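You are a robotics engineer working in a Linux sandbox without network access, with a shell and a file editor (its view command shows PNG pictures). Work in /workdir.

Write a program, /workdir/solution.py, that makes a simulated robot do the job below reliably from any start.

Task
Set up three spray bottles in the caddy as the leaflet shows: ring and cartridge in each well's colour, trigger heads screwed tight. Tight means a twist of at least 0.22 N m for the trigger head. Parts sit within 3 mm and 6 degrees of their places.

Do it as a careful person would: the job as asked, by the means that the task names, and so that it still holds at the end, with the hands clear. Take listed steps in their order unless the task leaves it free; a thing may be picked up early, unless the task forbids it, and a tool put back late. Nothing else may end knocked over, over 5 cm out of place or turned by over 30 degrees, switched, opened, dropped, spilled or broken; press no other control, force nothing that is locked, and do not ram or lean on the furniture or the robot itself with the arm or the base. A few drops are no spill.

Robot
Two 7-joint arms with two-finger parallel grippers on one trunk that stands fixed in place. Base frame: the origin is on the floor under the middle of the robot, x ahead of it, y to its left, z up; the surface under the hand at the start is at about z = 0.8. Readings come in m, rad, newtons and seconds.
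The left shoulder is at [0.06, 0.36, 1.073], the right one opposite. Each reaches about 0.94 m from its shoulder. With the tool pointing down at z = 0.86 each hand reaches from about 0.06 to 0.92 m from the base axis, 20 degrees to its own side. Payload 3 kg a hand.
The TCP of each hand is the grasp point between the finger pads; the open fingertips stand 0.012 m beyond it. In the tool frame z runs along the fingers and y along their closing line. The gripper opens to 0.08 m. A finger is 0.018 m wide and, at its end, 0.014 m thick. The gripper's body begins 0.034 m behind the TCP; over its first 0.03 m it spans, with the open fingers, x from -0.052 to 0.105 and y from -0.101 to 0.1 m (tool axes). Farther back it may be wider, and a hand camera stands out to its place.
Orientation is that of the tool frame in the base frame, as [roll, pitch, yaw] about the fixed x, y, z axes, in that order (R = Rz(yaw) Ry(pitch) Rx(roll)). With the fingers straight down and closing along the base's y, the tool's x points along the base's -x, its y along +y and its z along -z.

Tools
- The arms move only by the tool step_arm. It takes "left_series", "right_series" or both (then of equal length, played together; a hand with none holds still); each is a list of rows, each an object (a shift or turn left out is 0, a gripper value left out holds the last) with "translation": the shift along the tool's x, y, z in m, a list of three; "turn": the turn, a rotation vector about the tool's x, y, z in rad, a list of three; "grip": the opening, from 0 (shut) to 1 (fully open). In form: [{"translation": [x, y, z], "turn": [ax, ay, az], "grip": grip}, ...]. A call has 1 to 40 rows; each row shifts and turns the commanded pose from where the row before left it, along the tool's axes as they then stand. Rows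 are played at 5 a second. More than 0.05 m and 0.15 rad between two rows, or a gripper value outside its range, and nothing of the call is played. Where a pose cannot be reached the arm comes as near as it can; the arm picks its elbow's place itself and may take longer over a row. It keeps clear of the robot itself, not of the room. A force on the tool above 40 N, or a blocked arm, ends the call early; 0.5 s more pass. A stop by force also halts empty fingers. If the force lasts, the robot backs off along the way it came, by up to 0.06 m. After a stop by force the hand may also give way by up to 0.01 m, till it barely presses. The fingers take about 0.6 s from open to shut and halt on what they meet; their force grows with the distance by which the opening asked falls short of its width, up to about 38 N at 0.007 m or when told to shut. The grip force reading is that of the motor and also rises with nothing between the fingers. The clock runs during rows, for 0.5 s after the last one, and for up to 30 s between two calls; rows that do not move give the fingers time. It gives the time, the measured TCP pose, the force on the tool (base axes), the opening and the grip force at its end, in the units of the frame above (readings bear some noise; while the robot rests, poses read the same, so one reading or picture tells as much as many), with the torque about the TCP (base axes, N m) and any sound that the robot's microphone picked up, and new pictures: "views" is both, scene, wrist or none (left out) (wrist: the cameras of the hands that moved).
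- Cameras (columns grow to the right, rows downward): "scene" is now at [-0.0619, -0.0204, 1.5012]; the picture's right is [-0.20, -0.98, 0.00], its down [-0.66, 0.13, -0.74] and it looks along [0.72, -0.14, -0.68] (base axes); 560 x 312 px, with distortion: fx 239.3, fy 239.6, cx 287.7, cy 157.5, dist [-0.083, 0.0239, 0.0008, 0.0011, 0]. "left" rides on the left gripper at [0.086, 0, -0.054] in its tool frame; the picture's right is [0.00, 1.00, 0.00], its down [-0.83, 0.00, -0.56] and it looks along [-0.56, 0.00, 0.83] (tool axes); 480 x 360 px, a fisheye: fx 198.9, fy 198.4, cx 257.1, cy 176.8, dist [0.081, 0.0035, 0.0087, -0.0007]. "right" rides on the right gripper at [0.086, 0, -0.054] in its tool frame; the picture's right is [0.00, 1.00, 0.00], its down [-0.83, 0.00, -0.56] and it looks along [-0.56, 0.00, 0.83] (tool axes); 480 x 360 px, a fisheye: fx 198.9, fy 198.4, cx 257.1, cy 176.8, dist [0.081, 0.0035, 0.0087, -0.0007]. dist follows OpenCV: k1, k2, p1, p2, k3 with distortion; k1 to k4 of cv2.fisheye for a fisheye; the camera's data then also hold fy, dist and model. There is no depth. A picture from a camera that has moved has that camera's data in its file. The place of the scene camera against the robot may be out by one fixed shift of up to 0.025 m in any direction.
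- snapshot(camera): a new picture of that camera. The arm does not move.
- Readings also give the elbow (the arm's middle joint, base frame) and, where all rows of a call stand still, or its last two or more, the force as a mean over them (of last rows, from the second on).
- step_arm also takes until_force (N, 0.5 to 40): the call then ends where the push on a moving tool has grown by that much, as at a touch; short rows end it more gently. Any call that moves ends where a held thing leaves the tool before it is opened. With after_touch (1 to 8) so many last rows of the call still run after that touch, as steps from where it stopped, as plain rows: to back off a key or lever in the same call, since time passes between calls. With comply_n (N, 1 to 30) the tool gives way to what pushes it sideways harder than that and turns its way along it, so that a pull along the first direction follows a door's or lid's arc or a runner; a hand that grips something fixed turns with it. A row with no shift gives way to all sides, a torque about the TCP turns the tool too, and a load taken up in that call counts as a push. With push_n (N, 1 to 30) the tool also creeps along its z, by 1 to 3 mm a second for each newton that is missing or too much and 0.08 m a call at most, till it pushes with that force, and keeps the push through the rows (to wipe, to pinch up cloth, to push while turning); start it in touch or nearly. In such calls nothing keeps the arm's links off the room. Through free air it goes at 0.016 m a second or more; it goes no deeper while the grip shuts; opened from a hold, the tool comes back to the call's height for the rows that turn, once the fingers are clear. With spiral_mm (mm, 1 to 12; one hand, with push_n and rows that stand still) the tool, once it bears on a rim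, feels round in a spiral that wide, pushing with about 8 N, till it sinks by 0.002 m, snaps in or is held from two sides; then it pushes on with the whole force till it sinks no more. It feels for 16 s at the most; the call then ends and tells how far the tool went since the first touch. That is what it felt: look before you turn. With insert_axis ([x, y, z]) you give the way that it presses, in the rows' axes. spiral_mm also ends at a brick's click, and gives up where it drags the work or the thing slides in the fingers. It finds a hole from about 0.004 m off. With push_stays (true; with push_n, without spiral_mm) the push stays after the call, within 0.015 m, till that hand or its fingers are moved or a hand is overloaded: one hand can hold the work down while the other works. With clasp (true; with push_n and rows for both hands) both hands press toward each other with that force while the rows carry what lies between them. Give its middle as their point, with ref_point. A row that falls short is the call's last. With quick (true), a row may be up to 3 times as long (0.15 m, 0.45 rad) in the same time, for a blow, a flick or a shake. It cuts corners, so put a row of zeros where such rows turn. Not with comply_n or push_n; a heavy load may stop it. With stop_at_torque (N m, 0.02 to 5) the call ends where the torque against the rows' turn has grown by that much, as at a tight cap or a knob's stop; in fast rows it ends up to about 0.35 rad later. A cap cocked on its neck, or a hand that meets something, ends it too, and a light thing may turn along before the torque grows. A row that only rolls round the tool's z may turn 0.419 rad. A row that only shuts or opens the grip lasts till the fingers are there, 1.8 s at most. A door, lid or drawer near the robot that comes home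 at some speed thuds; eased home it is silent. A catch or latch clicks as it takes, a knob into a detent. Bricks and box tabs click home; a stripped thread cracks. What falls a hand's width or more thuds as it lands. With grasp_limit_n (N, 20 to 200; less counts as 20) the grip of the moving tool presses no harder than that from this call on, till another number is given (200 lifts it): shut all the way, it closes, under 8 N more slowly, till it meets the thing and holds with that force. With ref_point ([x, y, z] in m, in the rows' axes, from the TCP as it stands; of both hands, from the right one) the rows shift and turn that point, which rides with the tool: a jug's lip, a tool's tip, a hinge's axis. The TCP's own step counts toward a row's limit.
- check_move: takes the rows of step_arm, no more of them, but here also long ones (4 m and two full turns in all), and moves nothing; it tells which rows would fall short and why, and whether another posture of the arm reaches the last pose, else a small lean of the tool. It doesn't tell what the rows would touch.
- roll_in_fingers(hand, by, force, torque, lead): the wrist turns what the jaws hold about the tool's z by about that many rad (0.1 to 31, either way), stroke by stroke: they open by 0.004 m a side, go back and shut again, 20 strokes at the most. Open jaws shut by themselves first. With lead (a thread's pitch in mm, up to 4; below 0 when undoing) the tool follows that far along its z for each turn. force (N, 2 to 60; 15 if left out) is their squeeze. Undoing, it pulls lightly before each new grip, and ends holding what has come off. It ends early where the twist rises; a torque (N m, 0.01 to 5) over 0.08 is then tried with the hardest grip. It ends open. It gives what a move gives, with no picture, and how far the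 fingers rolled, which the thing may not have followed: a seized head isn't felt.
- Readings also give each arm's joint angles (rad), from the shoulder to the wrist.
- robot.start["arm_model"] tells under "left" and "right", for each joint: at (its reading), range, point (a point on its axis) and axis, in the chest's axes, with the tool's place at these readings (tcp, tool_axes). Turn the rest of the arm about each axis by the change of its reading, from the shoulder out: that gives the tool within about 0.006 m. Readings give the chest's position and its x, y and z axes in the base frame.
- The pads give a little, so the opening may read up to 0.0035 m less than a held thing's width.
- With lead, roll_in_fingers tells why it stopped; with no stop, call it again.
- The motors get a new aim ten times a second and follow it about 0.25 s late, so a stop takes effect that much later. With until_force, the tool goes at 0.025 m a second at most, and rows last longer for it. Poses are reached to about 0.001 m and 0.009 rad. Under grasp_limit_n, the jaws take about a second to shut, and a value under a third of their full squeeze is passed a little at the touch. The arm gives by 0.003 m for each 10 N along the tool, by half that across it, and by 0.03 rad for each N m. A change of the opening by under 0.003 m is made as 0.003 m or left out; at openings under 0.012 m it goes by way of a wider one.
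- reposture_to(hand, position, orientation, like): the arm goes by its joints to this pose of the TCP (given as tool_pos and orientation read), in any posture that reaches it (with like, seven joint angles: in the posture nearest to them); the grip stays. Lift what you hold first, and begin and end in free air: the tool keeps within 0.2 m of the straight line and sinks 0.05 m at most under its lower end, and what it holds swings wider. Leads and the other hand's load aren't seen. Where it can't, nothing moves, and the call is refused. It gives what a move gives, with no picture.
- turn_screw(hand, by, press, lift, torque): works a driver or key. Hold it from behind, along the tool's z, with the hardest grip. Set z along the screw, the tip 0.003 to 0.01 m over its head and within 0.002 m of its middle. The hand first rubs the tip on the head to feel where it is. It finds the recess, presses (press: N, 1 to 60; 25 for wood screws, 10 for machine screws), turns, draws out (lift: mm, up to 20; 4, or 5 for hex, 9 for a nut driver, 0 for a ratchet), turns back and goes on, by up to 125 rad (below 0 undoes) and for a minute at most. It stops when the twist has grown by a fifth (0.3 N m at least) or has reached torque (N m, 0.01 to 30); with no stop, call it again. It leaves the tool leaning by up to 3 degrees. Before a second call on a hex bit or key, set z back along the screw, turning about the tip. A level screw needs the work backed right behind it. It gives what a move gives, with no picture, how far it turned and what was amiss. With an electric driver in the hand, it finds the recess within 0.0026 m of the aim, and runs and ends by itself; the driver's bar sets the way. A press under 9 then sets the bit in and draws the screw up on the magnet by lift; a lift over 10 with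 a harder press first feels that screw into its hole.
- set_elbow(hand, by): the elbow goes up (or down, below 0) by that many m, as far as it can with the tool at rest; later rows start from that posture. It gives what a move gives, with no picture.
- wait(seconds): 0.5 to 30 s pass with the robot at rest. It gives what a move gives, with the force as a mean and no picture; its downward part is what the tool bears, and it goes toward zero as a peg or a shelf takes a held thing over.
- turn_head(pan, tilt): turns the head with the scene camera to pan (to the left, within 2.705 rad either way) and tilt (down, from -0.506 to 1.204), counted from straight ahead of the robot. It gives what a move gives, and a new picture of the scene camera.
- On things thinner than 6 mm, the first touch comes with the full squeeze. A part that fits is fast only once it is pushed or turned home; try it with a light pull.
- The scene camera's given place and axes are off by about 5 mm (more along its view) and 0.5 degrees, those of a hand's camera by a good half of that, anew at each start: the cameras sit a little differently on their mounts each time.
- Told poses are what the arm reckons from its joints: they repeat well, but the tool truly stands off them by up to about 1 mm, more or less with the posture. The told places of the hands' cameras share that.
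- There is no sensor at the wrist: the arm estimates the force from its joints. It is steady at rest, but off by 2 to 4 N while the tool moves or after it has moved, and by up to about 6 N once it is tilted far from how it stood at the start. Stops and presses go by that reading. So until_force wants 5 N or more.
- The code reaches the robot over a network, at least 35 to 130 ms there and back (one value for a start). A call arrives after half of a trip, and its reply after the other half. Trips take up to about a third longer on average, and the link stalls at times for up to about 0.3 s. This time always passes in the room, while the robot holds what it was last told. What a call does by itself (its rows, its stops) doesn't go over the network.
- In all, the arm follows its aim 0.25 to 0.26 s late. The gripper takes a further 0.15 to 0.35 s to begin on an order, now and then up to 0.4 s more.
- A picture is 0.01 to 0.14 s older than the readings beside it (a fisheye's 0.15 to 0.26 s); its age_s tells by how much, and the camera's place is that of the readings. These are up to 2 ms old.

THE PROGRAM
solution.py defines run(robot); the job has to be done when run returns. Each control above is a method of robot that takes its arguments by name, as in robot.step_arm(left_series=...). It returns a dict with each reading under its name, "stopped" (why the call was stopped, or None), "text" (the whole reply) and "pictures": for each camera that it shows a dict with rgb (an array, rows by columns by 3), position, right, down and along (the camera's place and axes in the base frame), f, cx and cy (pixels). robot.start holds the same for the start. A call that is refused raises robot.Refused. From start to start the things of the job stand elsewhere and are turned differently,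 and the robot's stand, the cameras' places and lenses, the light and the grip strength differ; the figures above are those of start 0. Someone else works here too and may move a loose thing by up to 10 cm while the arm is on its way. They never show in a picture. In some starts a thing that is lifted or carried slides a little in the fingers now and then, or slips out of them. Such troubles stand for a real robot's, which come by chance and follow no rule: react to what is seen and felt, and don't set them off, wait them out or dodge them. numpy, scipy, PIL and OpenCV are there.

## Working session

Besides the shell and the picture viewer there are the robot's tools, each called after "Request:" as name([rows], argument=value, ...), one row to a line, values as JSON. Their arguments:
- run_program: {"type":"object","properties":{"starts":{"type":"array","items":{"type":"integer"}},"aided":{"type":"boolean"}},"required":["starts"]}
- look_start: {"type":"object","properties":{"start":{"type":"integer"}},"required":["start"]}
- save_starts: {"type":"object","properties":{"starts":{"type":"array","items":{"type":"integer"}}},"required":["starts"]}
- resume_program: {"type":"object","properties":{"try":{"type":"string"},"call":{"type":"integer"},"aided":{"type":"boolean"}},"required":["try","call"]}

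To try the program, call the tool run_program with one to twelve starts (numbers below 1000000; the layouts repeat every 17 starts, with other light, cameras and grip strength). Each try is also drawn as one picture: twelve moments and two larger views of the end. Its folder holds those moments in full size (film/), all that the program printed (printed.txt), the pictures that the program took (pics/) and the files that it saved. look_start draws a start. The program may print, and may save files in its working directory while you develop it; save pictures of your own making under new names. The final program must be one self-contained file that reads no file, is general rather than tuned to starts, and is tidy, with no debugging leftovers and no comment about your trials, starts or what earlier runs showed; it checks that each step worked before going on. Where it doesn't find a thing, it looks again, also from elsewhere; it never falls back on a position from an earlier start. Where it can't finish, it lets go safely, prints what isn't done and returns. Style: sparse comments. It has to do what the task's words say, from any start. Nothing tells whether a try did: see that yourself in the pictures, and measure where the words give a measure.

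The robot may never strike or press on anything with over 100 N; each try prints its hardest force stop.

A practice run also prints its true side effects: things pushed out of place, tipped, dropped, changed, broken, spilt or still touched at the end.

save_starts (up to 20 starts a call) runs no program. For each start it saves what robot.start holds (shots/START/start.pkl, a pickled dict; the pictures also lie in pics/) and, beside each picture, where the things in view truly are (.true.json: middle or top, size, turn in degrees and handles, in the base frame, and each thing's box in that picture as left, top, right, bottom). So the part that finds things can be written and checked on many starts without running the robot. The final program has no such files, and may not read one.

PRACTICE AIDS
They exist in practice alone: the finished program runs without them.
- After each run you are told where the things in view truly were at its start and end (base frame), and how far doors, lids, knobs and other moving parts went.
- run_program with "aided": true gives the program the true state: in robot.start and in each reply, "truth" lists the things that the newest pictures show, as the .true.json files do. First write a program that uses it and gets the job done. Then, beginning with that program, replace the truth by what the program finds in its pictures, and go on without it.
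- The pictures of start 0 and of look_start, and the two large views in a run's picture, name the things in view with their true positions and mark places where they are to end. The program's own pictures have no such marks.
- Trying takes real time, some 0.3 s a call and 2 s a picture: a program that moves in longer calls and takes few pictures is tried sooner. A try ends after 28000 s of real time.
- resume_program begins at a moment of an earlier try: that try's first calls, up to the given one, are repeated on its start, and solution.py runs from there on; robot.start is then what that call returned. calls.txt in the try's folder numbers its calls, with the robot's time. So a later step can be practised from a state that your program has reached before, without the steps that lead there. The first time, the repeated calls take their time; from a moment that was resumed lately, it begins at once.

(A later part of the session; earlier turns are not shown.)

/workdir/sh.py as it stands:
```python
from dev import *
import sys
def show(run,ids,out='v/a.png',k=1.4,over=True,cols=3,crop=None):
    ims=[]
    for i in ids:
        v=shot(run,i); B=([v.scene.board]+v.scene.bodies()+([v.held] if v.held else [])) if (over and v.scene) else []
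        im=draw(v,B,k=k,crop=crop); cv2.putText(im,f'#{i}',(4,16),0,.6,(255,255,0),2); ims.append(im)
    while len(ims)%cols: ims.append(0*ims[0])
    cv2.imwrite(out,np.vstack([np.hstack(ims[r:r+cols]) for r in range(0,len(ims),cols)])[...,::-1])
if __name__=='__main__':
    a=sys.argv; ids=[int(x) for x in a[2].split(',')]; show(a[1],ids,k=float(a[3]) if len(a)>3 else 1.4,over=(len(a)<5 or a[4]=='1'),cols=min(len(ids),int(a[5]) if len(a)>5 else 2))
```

Request:
run_program(starts=[157,160,162,164,166,167,170,171,172,173,174,181], aided=true)

```text
start 157: the program ran to its end; ended at 1144 s after 561 calls; force stops 0; side effects: none; picture: runs/044_start157/film.png
truly, at the start (base frame, m): square bottle middle [0.875, 0.009, 0.87], turned -5.0 degrees; red code ring middle [0.565, -0.369, 0.818], turned -40.0 degrees; red refill cartridge middle [0.593, -0.512, 0.836], turned -11.0 degrees; square bottle middle [0.599, 0.005, 0.87], turned 77.0 degrees; blue code ring middle [0.776, -0.346, 0.818], turned -21.0 degrees; blue refill cartridge middle [0.676, -0.551, 0.836], turned 12.0 degrees; square bottle middle [0.715, 0.051, 0.87], turned -99.0 degrees; green code ring middle [0.74, -0.551, 0.818], turned -119.0 degrees; green refill cartridge middle [0.844, -0.443, 0.836], turned -3.0 degrees; trigger head middle [0.716, 0.191, 0.834], turned 80.0 degrees; trigger head middle [0.606, -0.194, 0.836], turned 100.0 degrees; trigger head middle [0.877, -0.175, 0.835], turned -179.0 degrees; bottle caddy middle [0.685, -0.18, 0.833], turned -90.0 degrees; bottle caddy board middle [0.72, -0.18, 0.863], turned -90.0 degrees; bottle caddy leaflet middle [0.731, 0.484, 0.933], turned -88.0 degrees
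truly, at the end (base frame, m): square bottle middle [0.685, -0.08, 0.874], turned -95.0 degrees; red code ring middle [0.685, -0.08, 0.908], turned 5.0 degrees; red refill cartridge middle [0.685, -0.08, 0.911], turned -36.0 degrees; square bottle middle [0.684, -0.28, 0.874], turned 85.0 degrees; blue code ring middle [0.684, -0.18, 0.908], turned -113.0 degrees; blue refill cartridge middle [0.685, -0.18, 0.911], turned -14.0 degrees; square bottle middle [0.685, -0.18, 0.874], turned -95.0 degrees; green code ring middle [0.685, -0.28, 0.908], turned -9.0 degrees; trigger head middle [0.671, -0.28, 0.904], turned -89.0 degrees; trigger head middle [0.672, -0.08, 0.904], turned -91.0 degrees; trigger head middle [0.672, -0.18, 0.904], turned -91.0 degrees
truly, parts that move: blue trigger turns from 0 (shut) to 30 (open) degrees: -0 at the start, -0 to -0 on the way, -0 at the end; kitchen cleaner trigger turns from 0 (shut) to 20 (open) degrees: -0 at the start, -0 to -0 on the way, -0 at the end; left double base unit door turns from 0 (shut) to 108 (open) degrees: 0 at the start, 0 to 0 on the way, 0 at the end; right double base unit door turns from 0 (shut) to 108 (open) degrees: 0 at the start, 0 to 0 on the way, 0 at the end; top drawer slides from 0 (shut) to 475 (open) mm: 0 at the start, 0 to 0 on the way, 0 at the end
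Trying again: the right hand was stopped or lost its part on the way up.
Trying again: the right hand was stopped or lost its part on the way up.
All three bottles are set up.

start 160: the program ran to its end; ended at 996 s after 458 calls; force stops 0; side effects: none; picture: runs/044_start160/film.png
truly, at the start (base frame, m): square bottle middle [0.652, 0.059, 0.87], turned 98.0 degrees; red code ring middle [0.454, -0.319, 0.816], turned 11.0 degrees; red refill cartridge middle [0.485, -0.59, 0.836], turned -49.0 degrees; square bottle middle [0.534, 0.079, 0.87], turned -120.0 degrees; blue code ring middle [0.774, -0.553, 0.818], turned -162.0 degrees; blue refill cartridge middle [0.723, -0.482, 0.836], turned -151.0 degrees; square bottle middle [0.763, -0.212, 0.87], turned 103.0 degrees; green code ring middle [0.614, -0.657, 0.818], turned -77.0 degrees; green refill cartridge middle [0.718, -0.698, 0.812], turned -171.0 degrees; trigger head middle [0.474, -0.236, 0.836], turned 70.0 degrees; trigger head middle [0.702, -0.314, 0.836], turned -82.0 degrees; trigger head middle [0.78, -0.413, 0.836], turned -100.0 degrees; bottle caddy leaflet middle [0.629, 0.345, 0.933], turned -89.0 degrees; bottle caddy middle [0.585, -0.28, 0.833], turned -90.0 degrees; measuring jug middle [0.925, 0.1, 0.872], turned 110.0 degrees; blue trigger middle [0.978, -0.027, 1.032], turned to -0.0 degrees (shut 0.0, open 30.0)
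truly, at the end (base frame, m): square bottle middle [0.584, -0.379, 0.874], turned 84.0 degrees; red code ring middle [0.586, -0.179, 0.908], turned -36.0 degrees; red refill cartridge middle [0.586, -0.179, 0.911], turned -55.0 degrees; square bottle middle [0.586, -0.179, 0.874], turned -96.0 degrees; blue code ring middle [0.586, -0.279, 0.908], turned -68.0 degrees; blue refill cartridge middle [0.586, -0.279, 0.911], turned 179.0 degrees; square bottle middle [0.586, -0.279, 0.874], turned 89.0 degrees; green code ring middle [0.584, -0.379, 0.908], turned -96.0 degrees; green refill cartridge middle [0.584, -0.379, 0.911], turned -141.0 degrees; trigger head middle [0.571, -0.379, 0.904], turned -90.0 degrees; trigger head middle [0.573, -0.179, 0.904], turned -91.0 degrees; trigger head middle [0.573, -0.28, 0.904], turned -87.0 degrees
truly, parts that move: blue trigger turns from 0 (shut) to 30 (open) degrees: -0 at the start, -0 to -0 on the way, -0 at the end; blue nozzle turns from 0 (shut) to 90 (open) degrees: 0 at the start, 0 to 0 on the way, 0 at the end; kitchen cleaner trigger turns from 0 (shut) to 20 (open) degrees: -0 at the start, -0 to -0 on the way, -0 at the end; top drawer slides from 0 (shut) to 475 (open) mm: 0 at the start, 0 to 0 on the way, 0 at the end; left double base unit door turns from 0 (shut) to 108 (open) degrees: 0 at the start, 0 to 0 on the way, 0 at the end; right double base unit door turns from 0 (shut) to 108 (open) degrees: 0 at the start, 0 to 0 on the way, 0 at the end
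Trying again: the head is no longer where it was.
All three bottles are set up.

start 162: the program ran to its end; ended at 976 s after 455 calls; force stops 0; side effects: none; picture: runs/044_start162/film.png
truly, at the start (base frame, m): square bottle middle [0.721, 0.001, 0.87], turned -139.0 degrees; red code ring middle [0.45, -0.199, 0.815], turned 32.0 degrees; red refill cartridge middle [0.525, -0.379, 0.836], turned -95.0 degrees; square bottle middle [0.771, 0.164, 0.87], turned 64.0 degrees; blue code ring middle [0.478, -0.02, 0.818], turned 51.0 degrees; blue refill cartridge middle [0.75, -0.166, 0.836], turned -54.0 degrees; square bottle middle [0.515, 0.283, 0.87], turned 116.0 degrees; green code ring middle [0.738, -0.393, 0.818], turned -104.0 degrees; green refill cartridge middle [0.514, -0.452, 0.836], turned 63.0 degrees; trigger head middle [0.472, -0.092, 0.837], turned -161.0 degrees; trigger head middle [0.743, -0.27, 0.847], turned 5.0 degrees; trigger head middle [0.671, -0.491, 0.82], turned -82.0 degrees; bottle caddy middle [0.585, -0.08, 0.833], turned -90.0 degrees; bottle caddy leaflet middle [0.606, 0.555, 0.933], turned -99.0 degrees; bottle caddy board middle [0.62, -0.08, 0.863], turned -90.0 degrees; measuring jug middle [0.925, 0.3, 0.872], turned 110.0 degrees
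truly, at the end (base frame, m): square bottle middle [0.584, -0.179, 0.874], turned -95.0 degrees; red code ring middle [0.586, 0.021, 0.908], turned 23.0 degrees; red refill cartridge middle [0.586, 0.021, 0.911], turned -136.0 degrees; square bottle middle [0.586, 0.021, 0.874], turned 84.0 degrees; blue code ring middle [0.585, -0.08, 0.908], turned -91.0 degrees; blue refill cartridge middle [0.585, -0.08, 0.911], turned -51.0 degrees; square bottle middle [0.585, -0.079, 0.874], turned -5.0 degrees; green code ring middle [0.584, -0.179, 0.908], turned -123.0 degrees; green refill cartridge middle [0.584, -0.179, 0.911], turned 20.0 degrees; trigger head middle [0.572, -0.079, 0.904], turned -90.0 degrees; trigger head middle [0.571, -0.18, 0.904], turned -88.0 degrees; trigger head middle [0.572, 0.021, 0.904], turned -91.0 degrees
truly, parts that move: kitchen cleaner trigger turns from 0 (shut) to 20 (open) degrees: -0 at the start, -0 to -0 on the way, -0 at the end; blue trigger turns from 0 (shut) to 30 (open) degrees: -0 at the start, -0 to -0 on the way, -0 at the end; top drawer slides from 0 (shut) to 475 (open) mm: 0 at the start, 0 to 0 on the way, 0 at the end; left double base unit door turns from 0 (shut) to 108 (open) degrees: 0 at the start, 0 to 0 on the way, 0 at the end; right double base unit door turns from 0 (shut) to 108 (open) degrees: 0 at the start, 0 to 0 on the way, 0 at the end; blue nozzle turns from 0 (shut) to 90 (open) degrees: 0 at the start, 0 to 0 on the way, 0 at the end
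Trying again: the head is no longer where it was.
All three bottles are set up.

start 164: the program ran to its end; ended at 1079 s after 514 calls; force stops 0; side effects: none; picture: runs/044_start164/film.png
truly, at the start (base frame, m): square bottle middle [0.583, -0.19, 0.87], turned -51.0 degrees; red code ring middle [0.889, -0.372, 0.815], turned 143.0 degrees; red refill cartridge middle [0.571, -0.278, 0.836], turned 79.0 degrees; square bottle middle [0.706, 0.136, 0.87], turned -118.0 degrees; blue code ring middle [0.782, -0.597, 0.818], turned -103.0 degrees; blue refill cartridge middle [0.874, -0.555, 0.836], turned 25.0 degrees; square bottle middle [0.71, 0.015, 0.87], turned 143.0 degrees; green code ring middle [0.611, -0.618, 0.818], turned -179.0 degrees; green refill cartridge middle [0.906, -0.287, 0.812], turned -88.0 degrees; trigger head middle [0.814, 0.068, 0.836], turned -115.0 degrees; trigger head middle [0.771, -0.236, 0.836], turned 67.0 degrees; trigger head middle [0.57, -0.368, 0.836], turned 54.0 degrees; bottle caddy middle [0.685, -0.23, 0.833], turned -90.0 degrees; bottle caddy leaflet middle [0.67, 0.428, 0.933], turned -82.0 degrees; bottle caddy board middle [0.72, -0.23, 0.863], turned -90.0 degrees
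truly, at the end (base frame, m): square bottle middle [0.685, -0.33, 0.874], turned -5.0 degrees; red code ring middle [0.685, -0.13, 0.908], turned -103.0 degrees; red refill cartridge middle [0.685, -0.13, 0.911], turned 34.0 degrees; square bottle middle [0.685, -0.13, 0.874], turned 85.0 degrees; blue code ring middle [0.684, -0.23, 0.908], turned -49.0 degrees; blue refill cartridge middle [0.685, -0.23, 0.911], turned 87.0 degrees; square bottle middle [0.685, -0.23, 0.874], turned 175.0 degrees; green code ring middle [0.685, -0.329, 0.908], turned -110.0 degrees; green refill cartridge middle [0.684, -0.33, 0.911], turned 32.0 degrees; trigger head middle [0.671, -0.33, 0.904], turned -89.0 degrees; trigger head middle [0.672, -0.229, 0.904], turned -92.0 degrees; trigger head middle [0.672, -0.13, 0.904], turned -88.0 degrees
truly, parts that move: blue trigger turns from 0 (shut) to 30 (open) degrees: -0 at the start, -0 to -0 on the way, -0 at the end; kitchen cleaner trigger turns from 0 (shut) to 20 (open) degrees: -0 at the start, -0 to -0 on the way, -0 at the end; left double base unit door turns from 0 (shut) to 108 (open) degrees: 0 at the start, 0 to 0 on the way, 0 at the end; top drawer slides from 0 (shut) to 475 (open) mm: 0 at the start, 0 to 0 on the way, 0 at the end; right double base unit door turns from 0 (shut) to 108 (open) degrees: 0 at the start, 0 to 0 on the way, 0 at the end
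All three bottles are set up.

start 166: the program ran to its end; ended at 1874 s after 920 calls; force stops 0; side effects: none; picture: runs/044_start166/film.png
truly, at the start (base frame, m): square bottle middle [0.433, 0.137, 0.87], turned 89.0 degrees; red code ring middle [0.458, -0.303, 0.818], turned 156.0 degrees; red refill cartridge middle [0.557, -0.423, 0.836], turned 120.0 degrees; square bottle middle [0.413, -0.006, 0.87], turned 23.0 degrees; blue code ring middle [0.479, -0.559, 0.818], turned 20.0 degrees; blue refill cartridge middle [0.574, -0.561, 0.836], turned -65.0 degrees; square bottle middle [0.532, 0.054, 0.87], turned -26.0 degrees; green code ring middle [0.431, -0.458, 0.818], turned -44.0 degrees; green refill cartridge middle [0.703, -0.55, 0.836], turned -7.0 degrees; trigger head middle [0.668, -0.11, 0.836], turned 140.0 degrees; trigger head middle [0.654, 0.026, 0.836], turned 51.0 degrees; trigger head middle [0.648, -0.294, 0.836], turned -175.0 degrees; bottle caddy middle [0.535, -0.18, 0.833], turned -90.0 degrees; bottle caddy board middle [0.57, -0.18, 0.863], turned -90.0 degrees; bottle caddy leaflet middle [0.526, 0.471, 0.933], turned -83.0 degrees; sponge middle [0.84, -0.26, 0.816]
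truly, at the end (base frame, m): square bottle middle [0.535, -0.079, 0.874], turned 90.0 degrees; red code ring middle [0.534, -0.078, 0.908], turned -53.0 degrees; red refill cartridge middle [0.535, -0.079, 0.911], turned 82.0 degrees; square bottle middle [0.535, -0.179, 0.874], turned -4.0 degrees; blue code ring middle [0.535, -0.179, 0.908], turned 91.0 degrees; square bottle middle [0.535, -0.279, 0.874], turned -5.0 degrees; green code ring middle [0.535, -0.279, 0.908], turned 12.0 degrees; trigger head middle [0.757, -0.159, 0.818], turned -180.0 degrees; trigger head middle [0.522, -0.18, 0.904], turned -88.0 degrees; trigger head middle [0.522, -0.28, 0.904], turned -89.0 degrees; bottle caddy leaflet middle [0.526, 0.471, 0.933], turned -83.0 degrees
truly, parts that move: blue trigger turns from 0 (shut) to 30 (open) degrees: -0 at the start, -0 to -0 on the way, -0 at the end; kitchen cleaner trigger turns from 0 (shut) to 20 (open) degrees: -0 at the start, -0 to -0 on the way, -0 at the end; left double base unit door turns from 0 (shut) to 108 (open) degrees: 0 at the start, 0 to 0 on the way, 0 at the end; top drawer slides from 0 (shut) to 475 (open) mm: 0 at the start, 0 to 0 on the way, 0 at the end; right double base unit door turns from 0 (shut) to 108 (open) degrees: 0 at the start, 0 to 0 on the way, 0 at the end; blue nozzle turns from 0 (shut) to 90 (open) degrees: 0 at the start, 0 to 0 on the way, 0 at the end
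Trying again: the head is not where it was put.
Trying again: the head has swung in the fingers.
Trying again: the head is not where it was put.
Trying again: the head is not where it was put.
Trying again: the head is no longer where it was.
Trying again: no head is in reach.
Trying again: no head is in reach.
Trying again: no head is in reach.
Trying again: no head is in reach.
Trying again: no head is in reach.
Trying again: no head is in reach.
Trying again: no head is in reach.
Trying again: no head is in reach.
Trying again: no head is in reach.
Trying again: no head is in reach.
Not done: head of the red well.

start 167: the program ran to its end; ended at 1258 s after 629 calls; force stops 0; side effects: none; picture: runs/044_start167/film.png
truly, at the start (base frame, m): square bottle middle [0.416, -0.118, 0.87], turned 83.0 degrees; red code ring middle [0.526, -0.458, 0.818], turned 45.0 degrees; red refill cartridge middle [0.419, -0.332, 0.836], turned 67.0 degrees; square bottle middle [0.452, 0.271, 0.825], turned -179.0 degrees; blue code ring middle [0.626, -0.541, 0.818], turned 53.0 degrees; blue refill cartridge middle [0.69, -0.468, 0.836], turned -82.0 degrees; square bottle middle [0.478, 0.089, 0.87], turned -39.0 degrees; green code ring middle [0.436, -0.225, 0.818], turned 171.0 degrees; green refill cartridge middle [0.641, -0.234, 0.836], turned 0.0 degrees; trigger head middle [0.725, -0.276, 0.824], turned -13.0 degrees; trigger head middle [0.611, 0.08, 0.836], turned 162.0 degrees; trigger head middle [0.609, -0.113, 0.836], turned 85.0 degrees; bottle caddy middle [0.535, -0.18, 0.833], turned -90.0 degrees; blue nozzle middle [0.928, 0.073, 1.068], turned to 0.0 degrees (shut 0.0, open 90.0); blue trigger middle [0.928,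 0.074, 1.032], turned to -0.0 degrees (shut 0.0, open 30.0); bottle caddy leaflet middle [0.572, 0.481, 0.933], turned -88.0 degrees
truly, at the end (base frame, m): square bottle middle [0.536, -0.279, 0.874], turned 85.0 degrees; red code ring middle [0.536, -0.079, 0.908], turned 100.0 degrees; red refill cartridge middle [0.536, -0.079, 0.911], turned 95.0 degrees; square bottle middle [0.536, -0.079, 0.874], turned 175.0 degrees; blue code ring middle [0.536, -0.179, 0.908], turned 115.0 degrees; blue refill cartridge middle [0.536, -0.179, 0.911], turned -121.0 degrees; square bottle middle [0.536, -0.179, 0.874], turned -95.0 degrees; green code ring middle [0.536, -0.279, 0.908], turned -121.0 degrees; green refill cartridge middle [0.537, -0.279, 0.911], turned -161.0 degrees; trigger head middle [0.523, -0.279, 0.904], turned -91.0 degrees; trigger head middle [0.523, -0.179, 0.904], turned -90.0 degrees; trigger head middle [0.523, -0.079, 0.904], turned -91.0 degrees
truly, parts that move: blue nozzle turns from 0 (shut) to 90 (open) degrees: 0 at the start, 0 to 0 on the way, 0 at the end; blue trigger turns from 0 (shut) to 30 (open) degrees: -0 at the start, -0 to -0 on the way, -0 at the end; kitchen cleaner trigger turns from 0 (shut) to 20 (open) degrees: -0 at the start, -0 to -0 on the way, -0 at the end; left double base unit door turns from 0 (shut) to 108 (open) degrees: 0 at the start, 0 to 0 on the way, 0 at the end; top drawer slides from 0 (shut) to 475 (open) mm: 0 at the start, 0 to 0 on the way, 0 at the end; second drawer slides from 0 (shut) to 475 (open) mm: 0 at the start, 0 to 0 on the way, 0 at the end; third drawer slides from 0 (shut) to 475 (open) mm: 0 at the start, 0 to 0 on the way, 0 at the end; right double base unit door turns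 from 0 (shut) to 108 (open) degrees: 0 at the start, 0 to 0 on the way, 0 at the end
Trying again: the right arm did not get there (stopped (right hand): the held thing left the tool; the commanded pose is now the measured one).
Trying again: the fingers missed the head.
Trying again: no head is in reach.
Trying again: the right arm did not get there (it falls short).
All three bottles are set up.

start 170: the program ran to its end; ended at 1082 s after 515 calls; force stops 0; side effects: none; picture: runs/044_start170/film.png
truly, at the start (base frame, m): square bottle middle [0.708, 0.218, 0.87], turned 151.0 degrees; red code ring middle [0.638, -0.525, 0.816], turned -102.0 degrees; red refill cartridge middle [0.762, -0.319, 0.836], turned 104.0 degrees; square bottle middle [0.782, 0.032, 0.87], turned -8.0 degrees; blue code ring middle [0.846, -0.381, 0.818], turned -4.0 degrees; blue refill cartridge middle [0.782, -0.368, 0.836], turned 179.0 degrees; square bottle middle [0.828, 0.172, 0.87], turned -155.0 degrees; green code ring middle [0.748, -0.507, 0.818], turned 48.0 degrees; green refill cartridge middle [0.564, -0.09, 0.836], turned 172.0 degrees; trigger head middle [0.872, 0.093, 0.836], turned -99.0 degrees; trigger head middle [0.583, -0.27, 0.836], turned 68.0 degrees; trigger head middle [0.819, -0.186, 0.836], turned 145.0 degrees; bottle caddy middle [0.685, -0.13, 0.833], turned -90.0 degrees; bottle caddy board middle [0.72, -0.13, 0.863], turned -90.0 degrees; bottle caddy leaflet middle [0.709, 0.513, 0.933], turned -77.0 degrees
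truly, at the end (base frame, m): square bottle middle [0.685, -0.129, 0.874], turned -5.0 degrees; red code ring middle [0.685, -0.029, 0.908], turned 64.0 degrees; square bottle middle [0.685, -0.229, 0.874], turned -95.0 degrees; blue code ring middle [0.685, -0.129, 0.908], turned 65.0 degrees; square bottle middle [0.685, -0.029, 0.874], turned 175.0 degrees; green code ring middle [0.685, -0.228, 0.908], turned 99.0 degrees; trigger head middle [0.672, -0.029, 0.904], turned -91.0 degrees; trigger head middle [0.671, -0.228, 0.904], turned -91.0 degrees; trigger head middle [0.672, -0.129, 0.904], turned -90.0 degrees
truly, parts that move: blue trigger turns from 0 (shut) to 30 (open) degrees: -0 at the start, -0 to -0 on the way, -0 at the end; right double base unit door turns from 0 (shut) to 108 (open) degrees: 0 at the start, 0 to 0 on the way, 0 at the end; top drawer slides from 0 (shut) to 475 (open) mm: 0 at the start, 0 to 0 on the way, 0 at the end; left double base unit door turns from 0 (shut) to 108 (open) degrees: 0 at the start, 0 to 0 on the way, 0 at the end; kitchen cleaner trigger turns from 0 (shut) to 20 (open) degrees: -0 at the start, -0 to -0 on the way, -0 at the end
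All three bottles are set up.

start 171: the program ran to its end; ended at 1018 s after 480 calls; force stops 0; side effects: none; picture: runs/044_start171/film.png
truly, at the start (base frame, m): square bottle middle [0.661, 0.183, 0.865], turned 97.0 degrees; red code ring middle [0.778, -0.568, 0.818], turned -105.0 degrees; red refill cartridge middle [0.814, -0.384, 0.836], turned -102.0 degrees; square bottle middle [0.561, 0.135, 0.87], turned -84.0 degrees; blue code ring middle [0.505, -0.597, 0.817], turned 84.0 degrees; blue refill cartridge middle [0.565, -0.595, 0.836], turned 144.0 degrees; square bottle middle [0.535, -0.111, 0.87], turned 155.0 degrees; green code ring middle [0.751, -0.437, 0.818], turned -136.0 degrees; green refill cartridge middle [0.539, -0.44, 0.836], turned 57.0 degrees; trigger head middle [0.708, 0.032, 0.836], turned 84.0 degrees; trigger head middle [0.762, -0.263, 0.836], turned -127.0 degrees; trigger head middle [0.518, -0.339, 0.836], turned 39.0 degrees; bottle caddy middle [0.635, -0.23, 0.833], turned -90.0 degrees; bottle caddy board middle [0.67, -0.23, 0.863], turned -90.0 degrees; bottle caddy leaflet middle [0.698, 0.424, 0.933], turned -90.0 degrees
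truly, at the end (base frame, m): square bottle middle [0.638, -0.228, 0.874], turned -3.0 degrees; red code ring middle [0.634, -0.127, 0.908], turned -19.0 degrees; red refill cartridge middle [0.634, -0.128, 0.911], turned 42.0 degrees; square bottle middle [0.634, -0.128, 0.874], turned -93.0 degrees; blue code ring middle [0.638, -0.227, 0.908], turned 97.0 degrees; blue refill cartridge middle [0.638, -0.228, 0.911], turned 125.0 degrees; square bottle middle [0.642, -0.328, 0.874], turned 177.0 degrees; green code ring middle [0.642, -0.327, 0.908], turned -76.0 degrees; green refill cartridge middle [0.642, -0.328, 0.911], turned 17.0 degrees; trigger head middle [0.621, -0.128, 0.904], turned -87.0 degrees; trigger head middle [0.625, -0.229, 0.904], turned -85.0 degrees; trigger head middle [0.629, -0.329, 0.904], turned -85.0 degrees
truly, parts that move: blue trigger turns from 0 (shut) to 30 (open) degrees: -0 at the start, -0 to -0 on the way, -0 at the end; left double base unit door turns from 0 (shut) to 108 (open) degrees: 0 at the start, 0 to 0 on the way, 0 at the end; top drawer slides from 0 (shut) to 475 (open) mm: 0 at the start, 0 to 0 on the way, 0 at the end; second drawer slides from 0 (shut) to 475 (open) mm: 0 at the start, 0 to 0 on the way, 0 at the end; kitchen cleaner trigger turns from 0 (shut) to 20 (open) degrees: -0 at the start, -0 to -0 on the way, -0 at the end; right double base unit door turns from 0 (shut) to 108 (open) degrees: 0 at the start, 0 to 0 on the way, 0 at the end; blue nozzle turns from 0 (shut) to 90 (open) degrees: 0 at the start, 0 to 0 on the way, 0 at the end
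Trying again: the head slipped back into its stand.
All three bottles are set up.

start 172: the program ran to its end; ended at 929 s after 451 calls; force stops 0; side effects: none; picture: runs/044_start172/film.png
truly, at the start (base frame, m): square bottle middle [0.669, 0.19, 0.87], turned -27.0 degrees; red code ring middle [0.52, -0.18, 0.818], turned 78.0 degrees; red refill cartridge middle [0.705, -0.249, 0.836], turned -66.0 degrees; square bottle middle [0.811, 0.033, 0.87], turned 125.0 degrees; blue code ring middle [0.522, -0.264, 0.818], turned 105.0 degrees; blue refill cartridge middle [0.686, -0.54, 0.836], turned -169.0 degrees; square bottle middle [0.665, 0.047, 0.87], turned 83.0 degrees; green code ring middle [0.829, -0.459, 0.818], turned -126.0 degrees; green refill cartridge middle [0.513, -0.482, 0.836], turned -81.0 degrees; trigger head middle [0.785, -0.345, 0.836], turned -149.0 degrees; trigger head middle [0.823, -0.215, 0.836], turned -118.0 degrees; trigger head middle [0.602, -0.574, 0.836], turned 42.0 degrees; bottle caddy middle [0.635, -0.18, 0.833], turned -90.0 degrees; bottle caddy board middle [0.67, -0.18, 0.863], turned -90.0 degrees; blue nozzle middle [1.028, 0.073, 1.068], turned to 0.0 degrees (shut 0.0, open 90.0); blue trigger middle [1.028, 0.073, 1.032], turned to -0.0 degrees (shut 0.0, open 30.0)
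truly, at the end (base frame, m): square bottle middle [0.636, -0.08, 0.874], turned 174.0 degrees; red code ring middle [0.636, -0.08, 0.908], turned 130.0 degrees; red refill cartridge middle [0.636, -0.08, 0.911], turned -155.0 degrees; square bottle middle [0.635, -0.18, 0.874], turned -5.0 degrees; blue code ring middle [0.636, -0.18, 0.908], turned 161.0 degrees; blue refill cartridge middle [0.636, -0.18, 0.911], turned 167.0 degrees; square bottle middle [0.635, -0.28, 0.874], turned 85.0 degrees; green code ring middle [0.635, -0.28, 0.908], turned -39.0 degrees; green refill cartridge middle [0.635, -0.28, 0.911], turned -118.0 degrees; trigger head middle [0.622, -0.28, 0.904], turned -91.0 degrees; trigger head middle [0.623, -0.079, 0.904], turned -93.0 degrees; trigger head middle [0.622, -0.18, 0.904], turned -91.0 degrees
truly, parts that move: blue nozzle turns from 0 (shut) to 90 (open) degrees: 0 at the start, 0 to 0 on the way, 0 at the end; blue trigger turns from 0 (shut) to 30 (open) degrees: -0 at the start, -0 to -0 on the way, -0 at the end; top drawer slides from 0 (shut) to 475 (open) mm: 0 at the start, 0 to 0 on the way, 0 at the end; left double base unit door turns from 0 (shut) to 108 (open) degrees: 0 at the start, 0 to 0 on the way, 0 at the end; right double base unit door turns from 0 (shut) to 108 (open) degrees: 0 at the start, 0 to 0 on the way, 0 at the end; kitchen cleaner trigger turns from 0 (shut) to 20 (open) degrees: -0 at the start, -0 to -0 on the way, -0 at the end
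Trying again: the head is no longer where it was.
All three bottles are set up.

start 173: the program ran to its end; ended at 1083 s after 525 calls; force stops 0; side effects: none; picture: runs/044_start173/film.png
truly, at the start (base frame, m): square bottle middle [0.807, -0.143, 0.87], turned -33.0 degrees; red code ring middle [0.611, -0.628, 0.815], turned -6.0 degrees; red refill cartridge middle [0.785, -0.616, 0.836], turned -45.0 degrees; square bottle middle [0.738, 0.126, 0.87], turned -149.0 degrees; blue code ring middle [0.84, -0.245, 0.815], turned 36.0 degrees; blue refill cartridge middle [0.632, -0.548, 0.836], turned 152.0 degrees; square bottle middle [0.658, 0.064, 0.87], turned -162.0 degrees; green code ring middle [0.581, -0.489, 0.818], turned 19.0 degrees; green refill cartridge middle [0.735, -0.359, 0.836], turned -180.0 degrees; trigger head middle [0.509, -0.123, 0.836], turned 72.0 degrees; trigger head middle [0.772, 0.006, 0.836], turned 50.0 degrees; trigger head middle [0.815, -0.422, 0.836], turned 9.0 degrees; bottle caddy middle [0.635, -0.23, 0.833], turned -90.0 degrees; bottle caddy board middle [0.67, -0.23, 0.863], turned -90.0 degrees; bottle caddy leaflet middle [0.652, 0.441, 0.933], turned -92.0 degrees
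truly, at the end (base frame, m): square bottle middle [0.636, -0.129, 0.874], turned -95.0 degrees; red code ring middle [0.636, -0.129, 0.908], turned 155.0 degrees; red refill cartridge middle [0.636, -0.129, 0.911], turned -71.0 degrees; square bottle middle [0.636, -0.229, 0.874], turned 85.0 degrees; blue code ring middle [0.635, -0.229, 0.908], turned 177.0 degrees; blue refill cartridge middle [0.635, -0.229, 0.911], turned 124.0 degrees; square bottle middle [0.636, -0.329, 0.874], turned -95.0 degrees; green code ring middle [0.635, -0.329, 0.908], turned 106.0 degrees; green refill cartridge middle [0.636, -0.33, 0.911], turned 73.0 degrees; trigger head middle [0.623, -0.23, 0.904], turned -89.0 degrees; trigger head middle [0.623, -0.129, 0.904], turned -90.0 degrees; trigger head middle [0.622, -0.33, 0.904], turned -89.0 degrees
truly, parts that move: blue trigger turns from 0 (shut) to 30 (open) degrees: -0 at the start, -0 to -0 on the way, -0 at the end; top drawer slides from 0 (shut) to 475 (open) mm: 0 at the start, 0 to 0 on the way, 0 at the end; right double base unit door turns from 0 (shut) to 108 (open) degrees: 0 at the start, 0 to 0 on the way, 0 at the end; left double base unit door turns from 0 (shut) to 108 (open) degrees: 0 at the start, 0 to 0 on the way, 0 at the end; kitchen cleaner trigger turns from 0 (shut) to 20 (open) degrees: -0 at the start, -0 to -0 on the way, -0 at the end; blue nozzle turns from 0 (shut) to 90 (open) degrees: 0 at the start, 0 to 0 on the way, 0 at the end
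Trying again: the head is not where it was put.
Trying again: the head slipped back into its stand.
All three bottles are set up.

start 174: the program ran to its end; ended at 1095 s after 514 calls; force stops 0; side effects: none; picture: runs/044_start174/film.png
truly, at the start (base frame, m): square bottle middle [0.875, 0.009, 0.87], turned -5.0 degrees; red code ring middle [0.565, -0.369, 0.818], turned -40.0 degrees; red refill cartridge middle [0.593, -0.512, 0.836], turned -11.0 degrees; square bottle middle [0.599, 0.005, 0.87], turned 77.0 degrees; blue code ring middle [0.776, -0.346, 0.818], turned -21.0 degrees; blue refill cartridge middle [0.676, -0.551, 0.836], turned 12.0 degrees; square bottle middle [0.715, 0.051, 0.87], turned -99.0 degrees; green code ring middle [0.74, -0.551, 0.818], turned -119.0 degrees; green refill cartridge middle [0.844, -0.443, 0.836], turned -3.0 degrees; trigger head middle [0.716, 0.191, 0.834], turned 80.0 degrees; trigger head middle [0.606, -0.194, 0.836], turned 100.0 degrees; trigger head middle [0.877, -0.175, 0.835], turned -179.0 degrees; bottle caddy middle [0.685, -0.18, 0.833], turned -90.0 degrees; bottle caddy leaflet middle [0.731, 0.484, 0.933], turned -88.0 degrees; bottle caddy board middle [0.72, -0.18, 0.863], turned -90.0 degrees
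truly, at the end (base frame, m): square bottle middle [0.686, -0.079, 0.874], turned -96.0 degrees; red code ring middle [0.686, -0.08, 0.908], turned -1.0 degrees; red refill cartridge middle [0.686, -0.079, 0.911], turned -31.0 degrees; square bottle middle [0.685, -0.279, 0.874], turned 85.0 degrees; blue code ring middle [0.685, -0.18, 0.908], turned -110.0 degrees; blue refill cartridge middle [0.686, -0.18, 0.911], turned -17.0 degrees; square bottle middle [0.685, -0.179, 0.874], turned -95.0 degrees; green code ring middle [0.684, -0.28, 0.908], turned -65.0 degrees; trigger head middle [0.672, -0.279, 0.904], turned -90.0 degrees; trigger head middle [0.673, -0.08, 0.904], turned -88.0 degrees; trigger head middle [0.672, -0.18, 0.904], turned -87.0 degrees
truly, parts that move: blue trigger turns from 0 (shut) to 30 (open) degrees: -0 at the start, -0 to -0 on the way, -0 at the end; left double base unit door turns from 0 (shut) to 108 (open) degrees: 0 at the start, 0 to 0 on the way, 0 at the end; right double base unit door turns from 0 (shut) to 108 (open) degrees: 0 at the start, 0 to 0 on the way, 0 at the end; kitchen cleaner trigger turns from 0 (shut) to 20 (open) degrees: -0 at the start, -0 to -0 on the way, -0 at the end; top drawer slides from 0 (shut) to 475 (open) mm: 0 at the start, 0 to 0 on the way, 0 at the end
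Trying again: the right hand was stopped or lost its part on the way up.
All three bottles are set up.

start 181: the program ran to its end; ended at 1029 s after 512 calls; force stops 0; side effects: none; picture: runs/044_start181/film.png
truly, at the start (base frame, m): square bottle middle [0.583, -0.19, 0.87], turned -51.0 degrees; red code ring middle [0.889, -0.372, 0.815], turned 143.0 degrees; red refill cartridge middle [0.571, -0.278, 0.836], turned 79.0 degrees; square bottle middle [0.706, 0.136, 0.87], turned -118.0 degrees; blue code ring middle [0.782, -0.597, 0.818], turned -103.0 degrees; blue refill cartridge middle [0.874, -0.555, 0.836], turned 25.0 degrees; square bottle middle [0.71, 0.015, 0.87], turned 143.0 degrees; green code ring middle [0.611, -0.618, 0.818], turned -179.0 degrees; green refill cartridge middle [0.906, -0.287, 0.812], turned -88.0 degrees; trigger head middle [0.814, 0.068, 0.836], turned -115.0 degrees; trigger head middle [0.771, -0.236, 0.836], turned 67.0 degrees; trigger head middle [0.57, -0.368, 0.836], turned 54.0 degrees; bottle caddy middle [0.685, -0.23, 0.833], turned -90.0 degrees; bottle caddy board middle [0.72, -0.23, 0.863], turned -90.0 degrees; bottle caddy leaflet middle [0.67, 0.428, 0.933], turned -82.0 degrees
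truly, at the end (base frame, m): square bottle middle [0.684, -0.33, 0.874], turned -6.0 degrees; red code ring middle [0.686, -0.13, 0.908], turned -138.0 degrees; red refill cartridge middle [0.687, -0.13, 0.911], turned 145.0 degrees; square bottle middle [0.686, -0.13, 0.874], turned 84.0 degrees; blue code ring middle [0.685, -0.229, 0.908], turned -50.0 degrees; blue refill cartridge middle [0.685, -0.23, 0.911], turned 79.0 degrees; square bottle middle [0.685, -0.23, 0.874], turned 174.0 degrees; green code ring middle [0.684, -0.33, 0.908], turned -104.0 degrees; green refill cartridge middle [0.684, -0.33, 0.911], turned 27.0 degrees; trigger head middle [0.671, -0.33, 0.904], turned -90.0 degrees; trigger head middle [0.672, -0.23, 0.904], turned -90.0 degrees; trigger head middle [0.673, -0.13, 0.904], turned -90.0 degrees
truly, parts that move: blue trigger turns from 0 (shut) to 30 (open) degrees: -0 at the start, -0 to -0 on the way, -0 at the end; kitchen cleaner trigger turns from 0 (shut) to 20 (open) degrees: -0 at the start, -0 to -0 on the way, -0 at the end; left double base unit door turns from 0 (shut) to 108 (open) degrees: 0 at the start, 0 to 0 on the way, 0 at the end; top drawer slides from 0 (shut) to 475 (open) mm: 0 at the start, 0 to 0 on the way, 0 at the end; right double base unit door turns from 0 (shut) to 108 (open) degrees: 0 at the start, 0 to 0 on the way, 0 at the end
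All three bottles are set up.
```

```bash
cd /workdir; n=$(grep -n "PLAN head" runs/044_start166/log.txt | sed -n '1p' | cut -d: -f1); grep -n "PLAN head\|TROUBLE" runs/044_start166/log.txt | cut -c1-150 | head -30
```

```text
2:[46 68s c34] PLAN head [98 70 25] -> mat [  75 -429   39] right cost 16 rough True w4 o20 z8 tilt 22/42
6:[65 134s c34] TROUBLE the head is not where it was put
63:[247 461s c48] PLAN head [  46 -354   25] -> post [ 115 -120    4] right cost 4 rough False w36 o45 z103 tilt 17/85
66:[259 483s c49] TROUBLE the head has swung in the fingers
76:[273 526s c53] TROUBLE the head is not where it was put
79:[355 677s c87] PLAN head [ 83 204  25] -> post [ 115 -120    4] right cost 19 rough False w36 o45 z103 tilt 15/87
95:[386 751s c90] TROUBLE the head is not where it was put
97:[401 773s c131] PLAN head [ 109 -192   15] -> mat [ 114 -167   39] right cost 11 rough False w36 o45 z101 tilt 18/15
103:[420 846s c135] PLAN head [  65 -225   24] -> post [ 115 -120    4] right cost 3 rough False w36 o45 z103 tilt 16/85
110:[442 888s c138] PLAN head [ 128 -120   82] -> well [-36  -1  18] right cost 0 rough False w21 o44 z149 tilt 0/0
135:[481 978s c157] PLAN head [  86 -115   16] -> mat [ 171 -246   39] right cost 12 rough True w12 o21 z146 tilt 13/11
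137:[487 1003s c157] TROUBLE the head is no longer where it was
139:[503 1028s c175] PLAN head [  82 -110   25] -> mat [ -71 -253   39] right cost 12 rough False w36 o45 z101 tilt 16/15
146:[522 1081s c176] PLAN head [   6 -240   24] -> post [ 115 -120    4] right cost 4 rough False w36 o45 z103 tilt 16/85
153:[546 1129s c179] PLAN head [ 102 -116   82] -> well [ -35 -101   18] right cost 3 rough False w21 o44 z149 tilt 0/0
174:[583 1220s c193] TROUBLE no head is in reach
176:[621 1290s c209] TROUBLE no head is in reach
178:[656 1356s c225] TROUBLE no head is in reach
180:[694 1429s c239] TROUBLE no head is in reach
182:[732 1501s c255] TROUBLE no head is in reach
184:[770 1573s c271] TROUBLE no head is in reach
186:[805 1640s c287] TROUBLE no head is in reach
188:[843 1712s c303] TROUBLE no head is in reach
190:[881 1783s c319] TROUBLE no head is in reach
192:[919 1856s c335] TROUBLE no head is in reach
```

```bash
cd /workdir; sed -n '2,8p;63,102p;173,177p' runs/044_start166/log.txt | cut -c1-190
```

```text
[46 68s c34] PLAN head [98 70 25] -> mat [  75 -429   39] right cost 16 rough True w4 o20 z8 tilt 22/42
[52 107s c34]   track head #11 s0.83 d[ 0.6 -0.5] 0.0 err[ 0.3 -0.5  1. ] tilt 101/101 yaw 140.0
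[61 127s c34]   enter left -1.4 w3.2 err[ 5.9  0.5 -4.3] tilt 101/94 yaw -175.0
[65 134s c34]   track head #13 s0.24 d[-0.5  1.4] 2.5 err[ 2.1 -0.9 -0. ] tilt 101/101 yaw 103.0
[65 134s c34] TROUBLE the head is not where it was put
[78 158s c37] FOUND rC[ -13 -243]t0:0.81 bC[   4 -381]t0:0.78 gR[-139 -278]t0:0.82 rR[-112 -123]t0:0.80 gC[ 134 -370]t2:0.81 bR[ -91 -379]t0:0.83 hH[  78 -113]t101:0.77 hH[ 84 207]t101:0.76 
[78 158s c38] PLAN bottle [-38 235  58] -> well [ -35 -100    4] right cost 1 rough False w49 o66 z82 tilt 0/0
[247 461s c48] PLAN head [  46 -354   25] -> post [ 115 -120    4] right cost 4 rough False w36 o45 z103 tilt 17/85
[252 469s c48]   track head #45 s0.79 d[ 0.  -0.2] 0.0 err[-0.3 -0.6  0.8] tilt 102/101 yaw 103.0
[259 483s c49]   grip #46 w34.4 s0.40 tube 0.65 [ 2.  -0.7 26.9] [ 0.1 16.6  0.4] err[  3.1   8.  -16.5] tilt 17/43 yaw -108.0
[259 483s c49] TROUBLE the head has swung in the fingers
[262 488s c52]   grip #47 w34.4 s0.24 tube 0.35 [0. 0. 0.] [0. 0. 0.] err[  1.3   3.2 -18. ] tilt 0/60 yaw -110.0
[262 488s c52]   track post #47 s0.00 d[0. 0.] 0.0 
[267 498s c53]   grip #48 w34.4 s0.26  [0. 0. 0.] [0. 0. 0.] err[  1.9   3.2 -18.2] tilt 0/60 yaw -109.0
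[268 498s c53]   stop: step_arm stopped in row 18 (right hand): F; the
[268 503s c53]   slide off [ 1.1 -0.8 18.7] [-0.2 -0.3 -0.2] [-2.4  3.  -1. ]
[269 503s c53]   spiral clock: 517.5 left_tool_pos: [0.2998, 0.4496, 1.2494] left_orientation: [-3.14, 0.002, 3.14] left_wrist_force: [0.3, -1.5, 2.0] left_mean force: [0.32, -1.13, 1.58] le
[269 503s c53]   stop: step_arm stopped in row 3 (right hand): it sank and bears again, or is held from two sides; the com
[269 518s c53]   enter left 13.0 w34.4 err[  1.3   3.2 -18. ] tilt 0/60 yaw -110.0
[273 526s c53]   track head #49 s0.14 d[-1.7  0.5] 2.5 err[-12.4   5.2 -22.6] tilt 0/93 yaw 171.0
[273 526s c53] TROUBLE the head is not where it was put
[288 548s c61] FOUND hH[  79 -114]t102:0.77 hH[ 84 206]t101:0.76 missing ['head'] fixed 2
[355 677s c86] FOUND hH[  79 -114]t102:0.68 hH[ 83 204]t102:0.78 missing ['head'] fixed 2
[355 677s c87] PLAN head [ 83 204  25] -> post [ 115 -120    4] right cost 19 rough False w36 o45 z103 tilt 15/87
[358 685s c87]   track head #72 s0.89 d[0.3 0.4] -0.0 err[0.6 0.1 1. ] tilt 102/101 yaw 51.0
[369 709s c88]   grip #73 w34.8 s0.74 tube 0.93 [-0.3 -1.2  0.7] [ 0.  -0.1  0.7] err[-0.2  0.3 -0.2] tilt 0/0 yaw -105.0
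[369 709s c88]   track post #73 s0.52 d[-0.4 -0.4] 0.0 
[372 716s c88]   stop: step_arm stopped in row 7 (right hand): F; the 
[372 718s c88]   slide off [0.5 0.4 7.8] [-0.  0.  0.] [-1.1  2.9  0.1]
[372 718s c88]   enter left 88.3 w34.4 err[-0.2  0.3 -0.2] tilt 0/0 yaw -105.0
[375 720s c89]   grip #74 w34.4 s0.22 tube 0.27 [0. 0. 0.] [0. 0. 0.] err[  0.9   2.9 -10.1] tilt 0/11 yaw -105.0
[375 720s c89]   track post #74 s0.58 d[0.4 0.2] -0.0 
[380 730s c90]   grip #75 w34.4 s0.27  [0. 0. 0.] [0. 0. 0.] err[  0.2   2.4 -10.5] tilt 1/12 yaw -105.0
[381 730s c90]   stop: step_arm stopped in row 15 (right hand): F; the
[381 735s c90]   slide off [ 0.8 -0.6 21.4] [ 0.3 -0.1 -0.2] [-1.7  2.3  0.4]
[382 735s c90]   spiral clock: 742.8 left_tool_pos: [0.3002, 0.4499, 1.25] left_orientation: [-3.138, 0.002, 3.14] left_wrist_force: [-0.5, -1.1, 1.8] left_mean force: [-0.63, -1.0, 1.99] le
[382 735s c90]   stop: step_arm stopped in row 3 (right hand): it sank and bears again, or is held from two sides; the com
[382 743s c90]   enter left 8.1 w34.0 err[  0.9   2.9 -10.1] tilt 0/11 yaw -105.0
[386 751s c90]   track head #76 s0.20 d[-0.6  2.7] 3.4 err[16.3  0.3 66.4] tilt 0/90 yaw -81.0
[386 751s c90] TROUBLE the head is not where it was put
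[401 773s c97] FOUND hH[  86 -115]t90:0.77 hH[ 109 -192]t87:0.82 hH[186  20]t87:0.78 missing [] fixed 2
[401 773s c131] PLAN head [ 109 -192   15] -> mat [ 114 -167   39] right cost 11 rough False w36 o45 z101 tilt 18/15
[408 813s c131]   track head #81 s0.86 d[-0.3 -0. ] 0.0 err[0.2 0.  0.7] tilt 87/86 yaw -160.0
[416 834s c134]   stop: step_arm stopped in row 24 (right hand): F; the
[416 840s c134]   slide off [0.1 1.3 2.2] [-0.  -0.   0.4] [-1.1  0.9  0.8]
[416 840s c134]   enter left 0.2 w34.4 err[-0.3 -0.9  0.4] tilt 101/101 yaw 59.0
[420 846s c134]   track head #83 s0.81 d[-0.   0.7] 0.7 err[ 0.1 -0.8  0. ] tilt 101/101 yaw 64.0
[583 1220s c181]   track head #107 s0.61 d[ 0. -0.] 0.0 err[ 0.5  0.  -1.4] tilt 0/0 yaw -89.0
[583 1220s c193] TROUBLE no head is in reach
[621 1290s c197] FOUND hH[186  20]t86:0.72 missing [] fixed 2
[621 1290s c209] TROUBLE no head is in reach
[656 1356s c212] FOUND hH[186  20]t86:0.64 missing [] fixed 2
```

```bash
cd /workdir; python sh.py 044_start166 46,47,48,73,74,75 1.0 1 3
```

```text
(no output)
```

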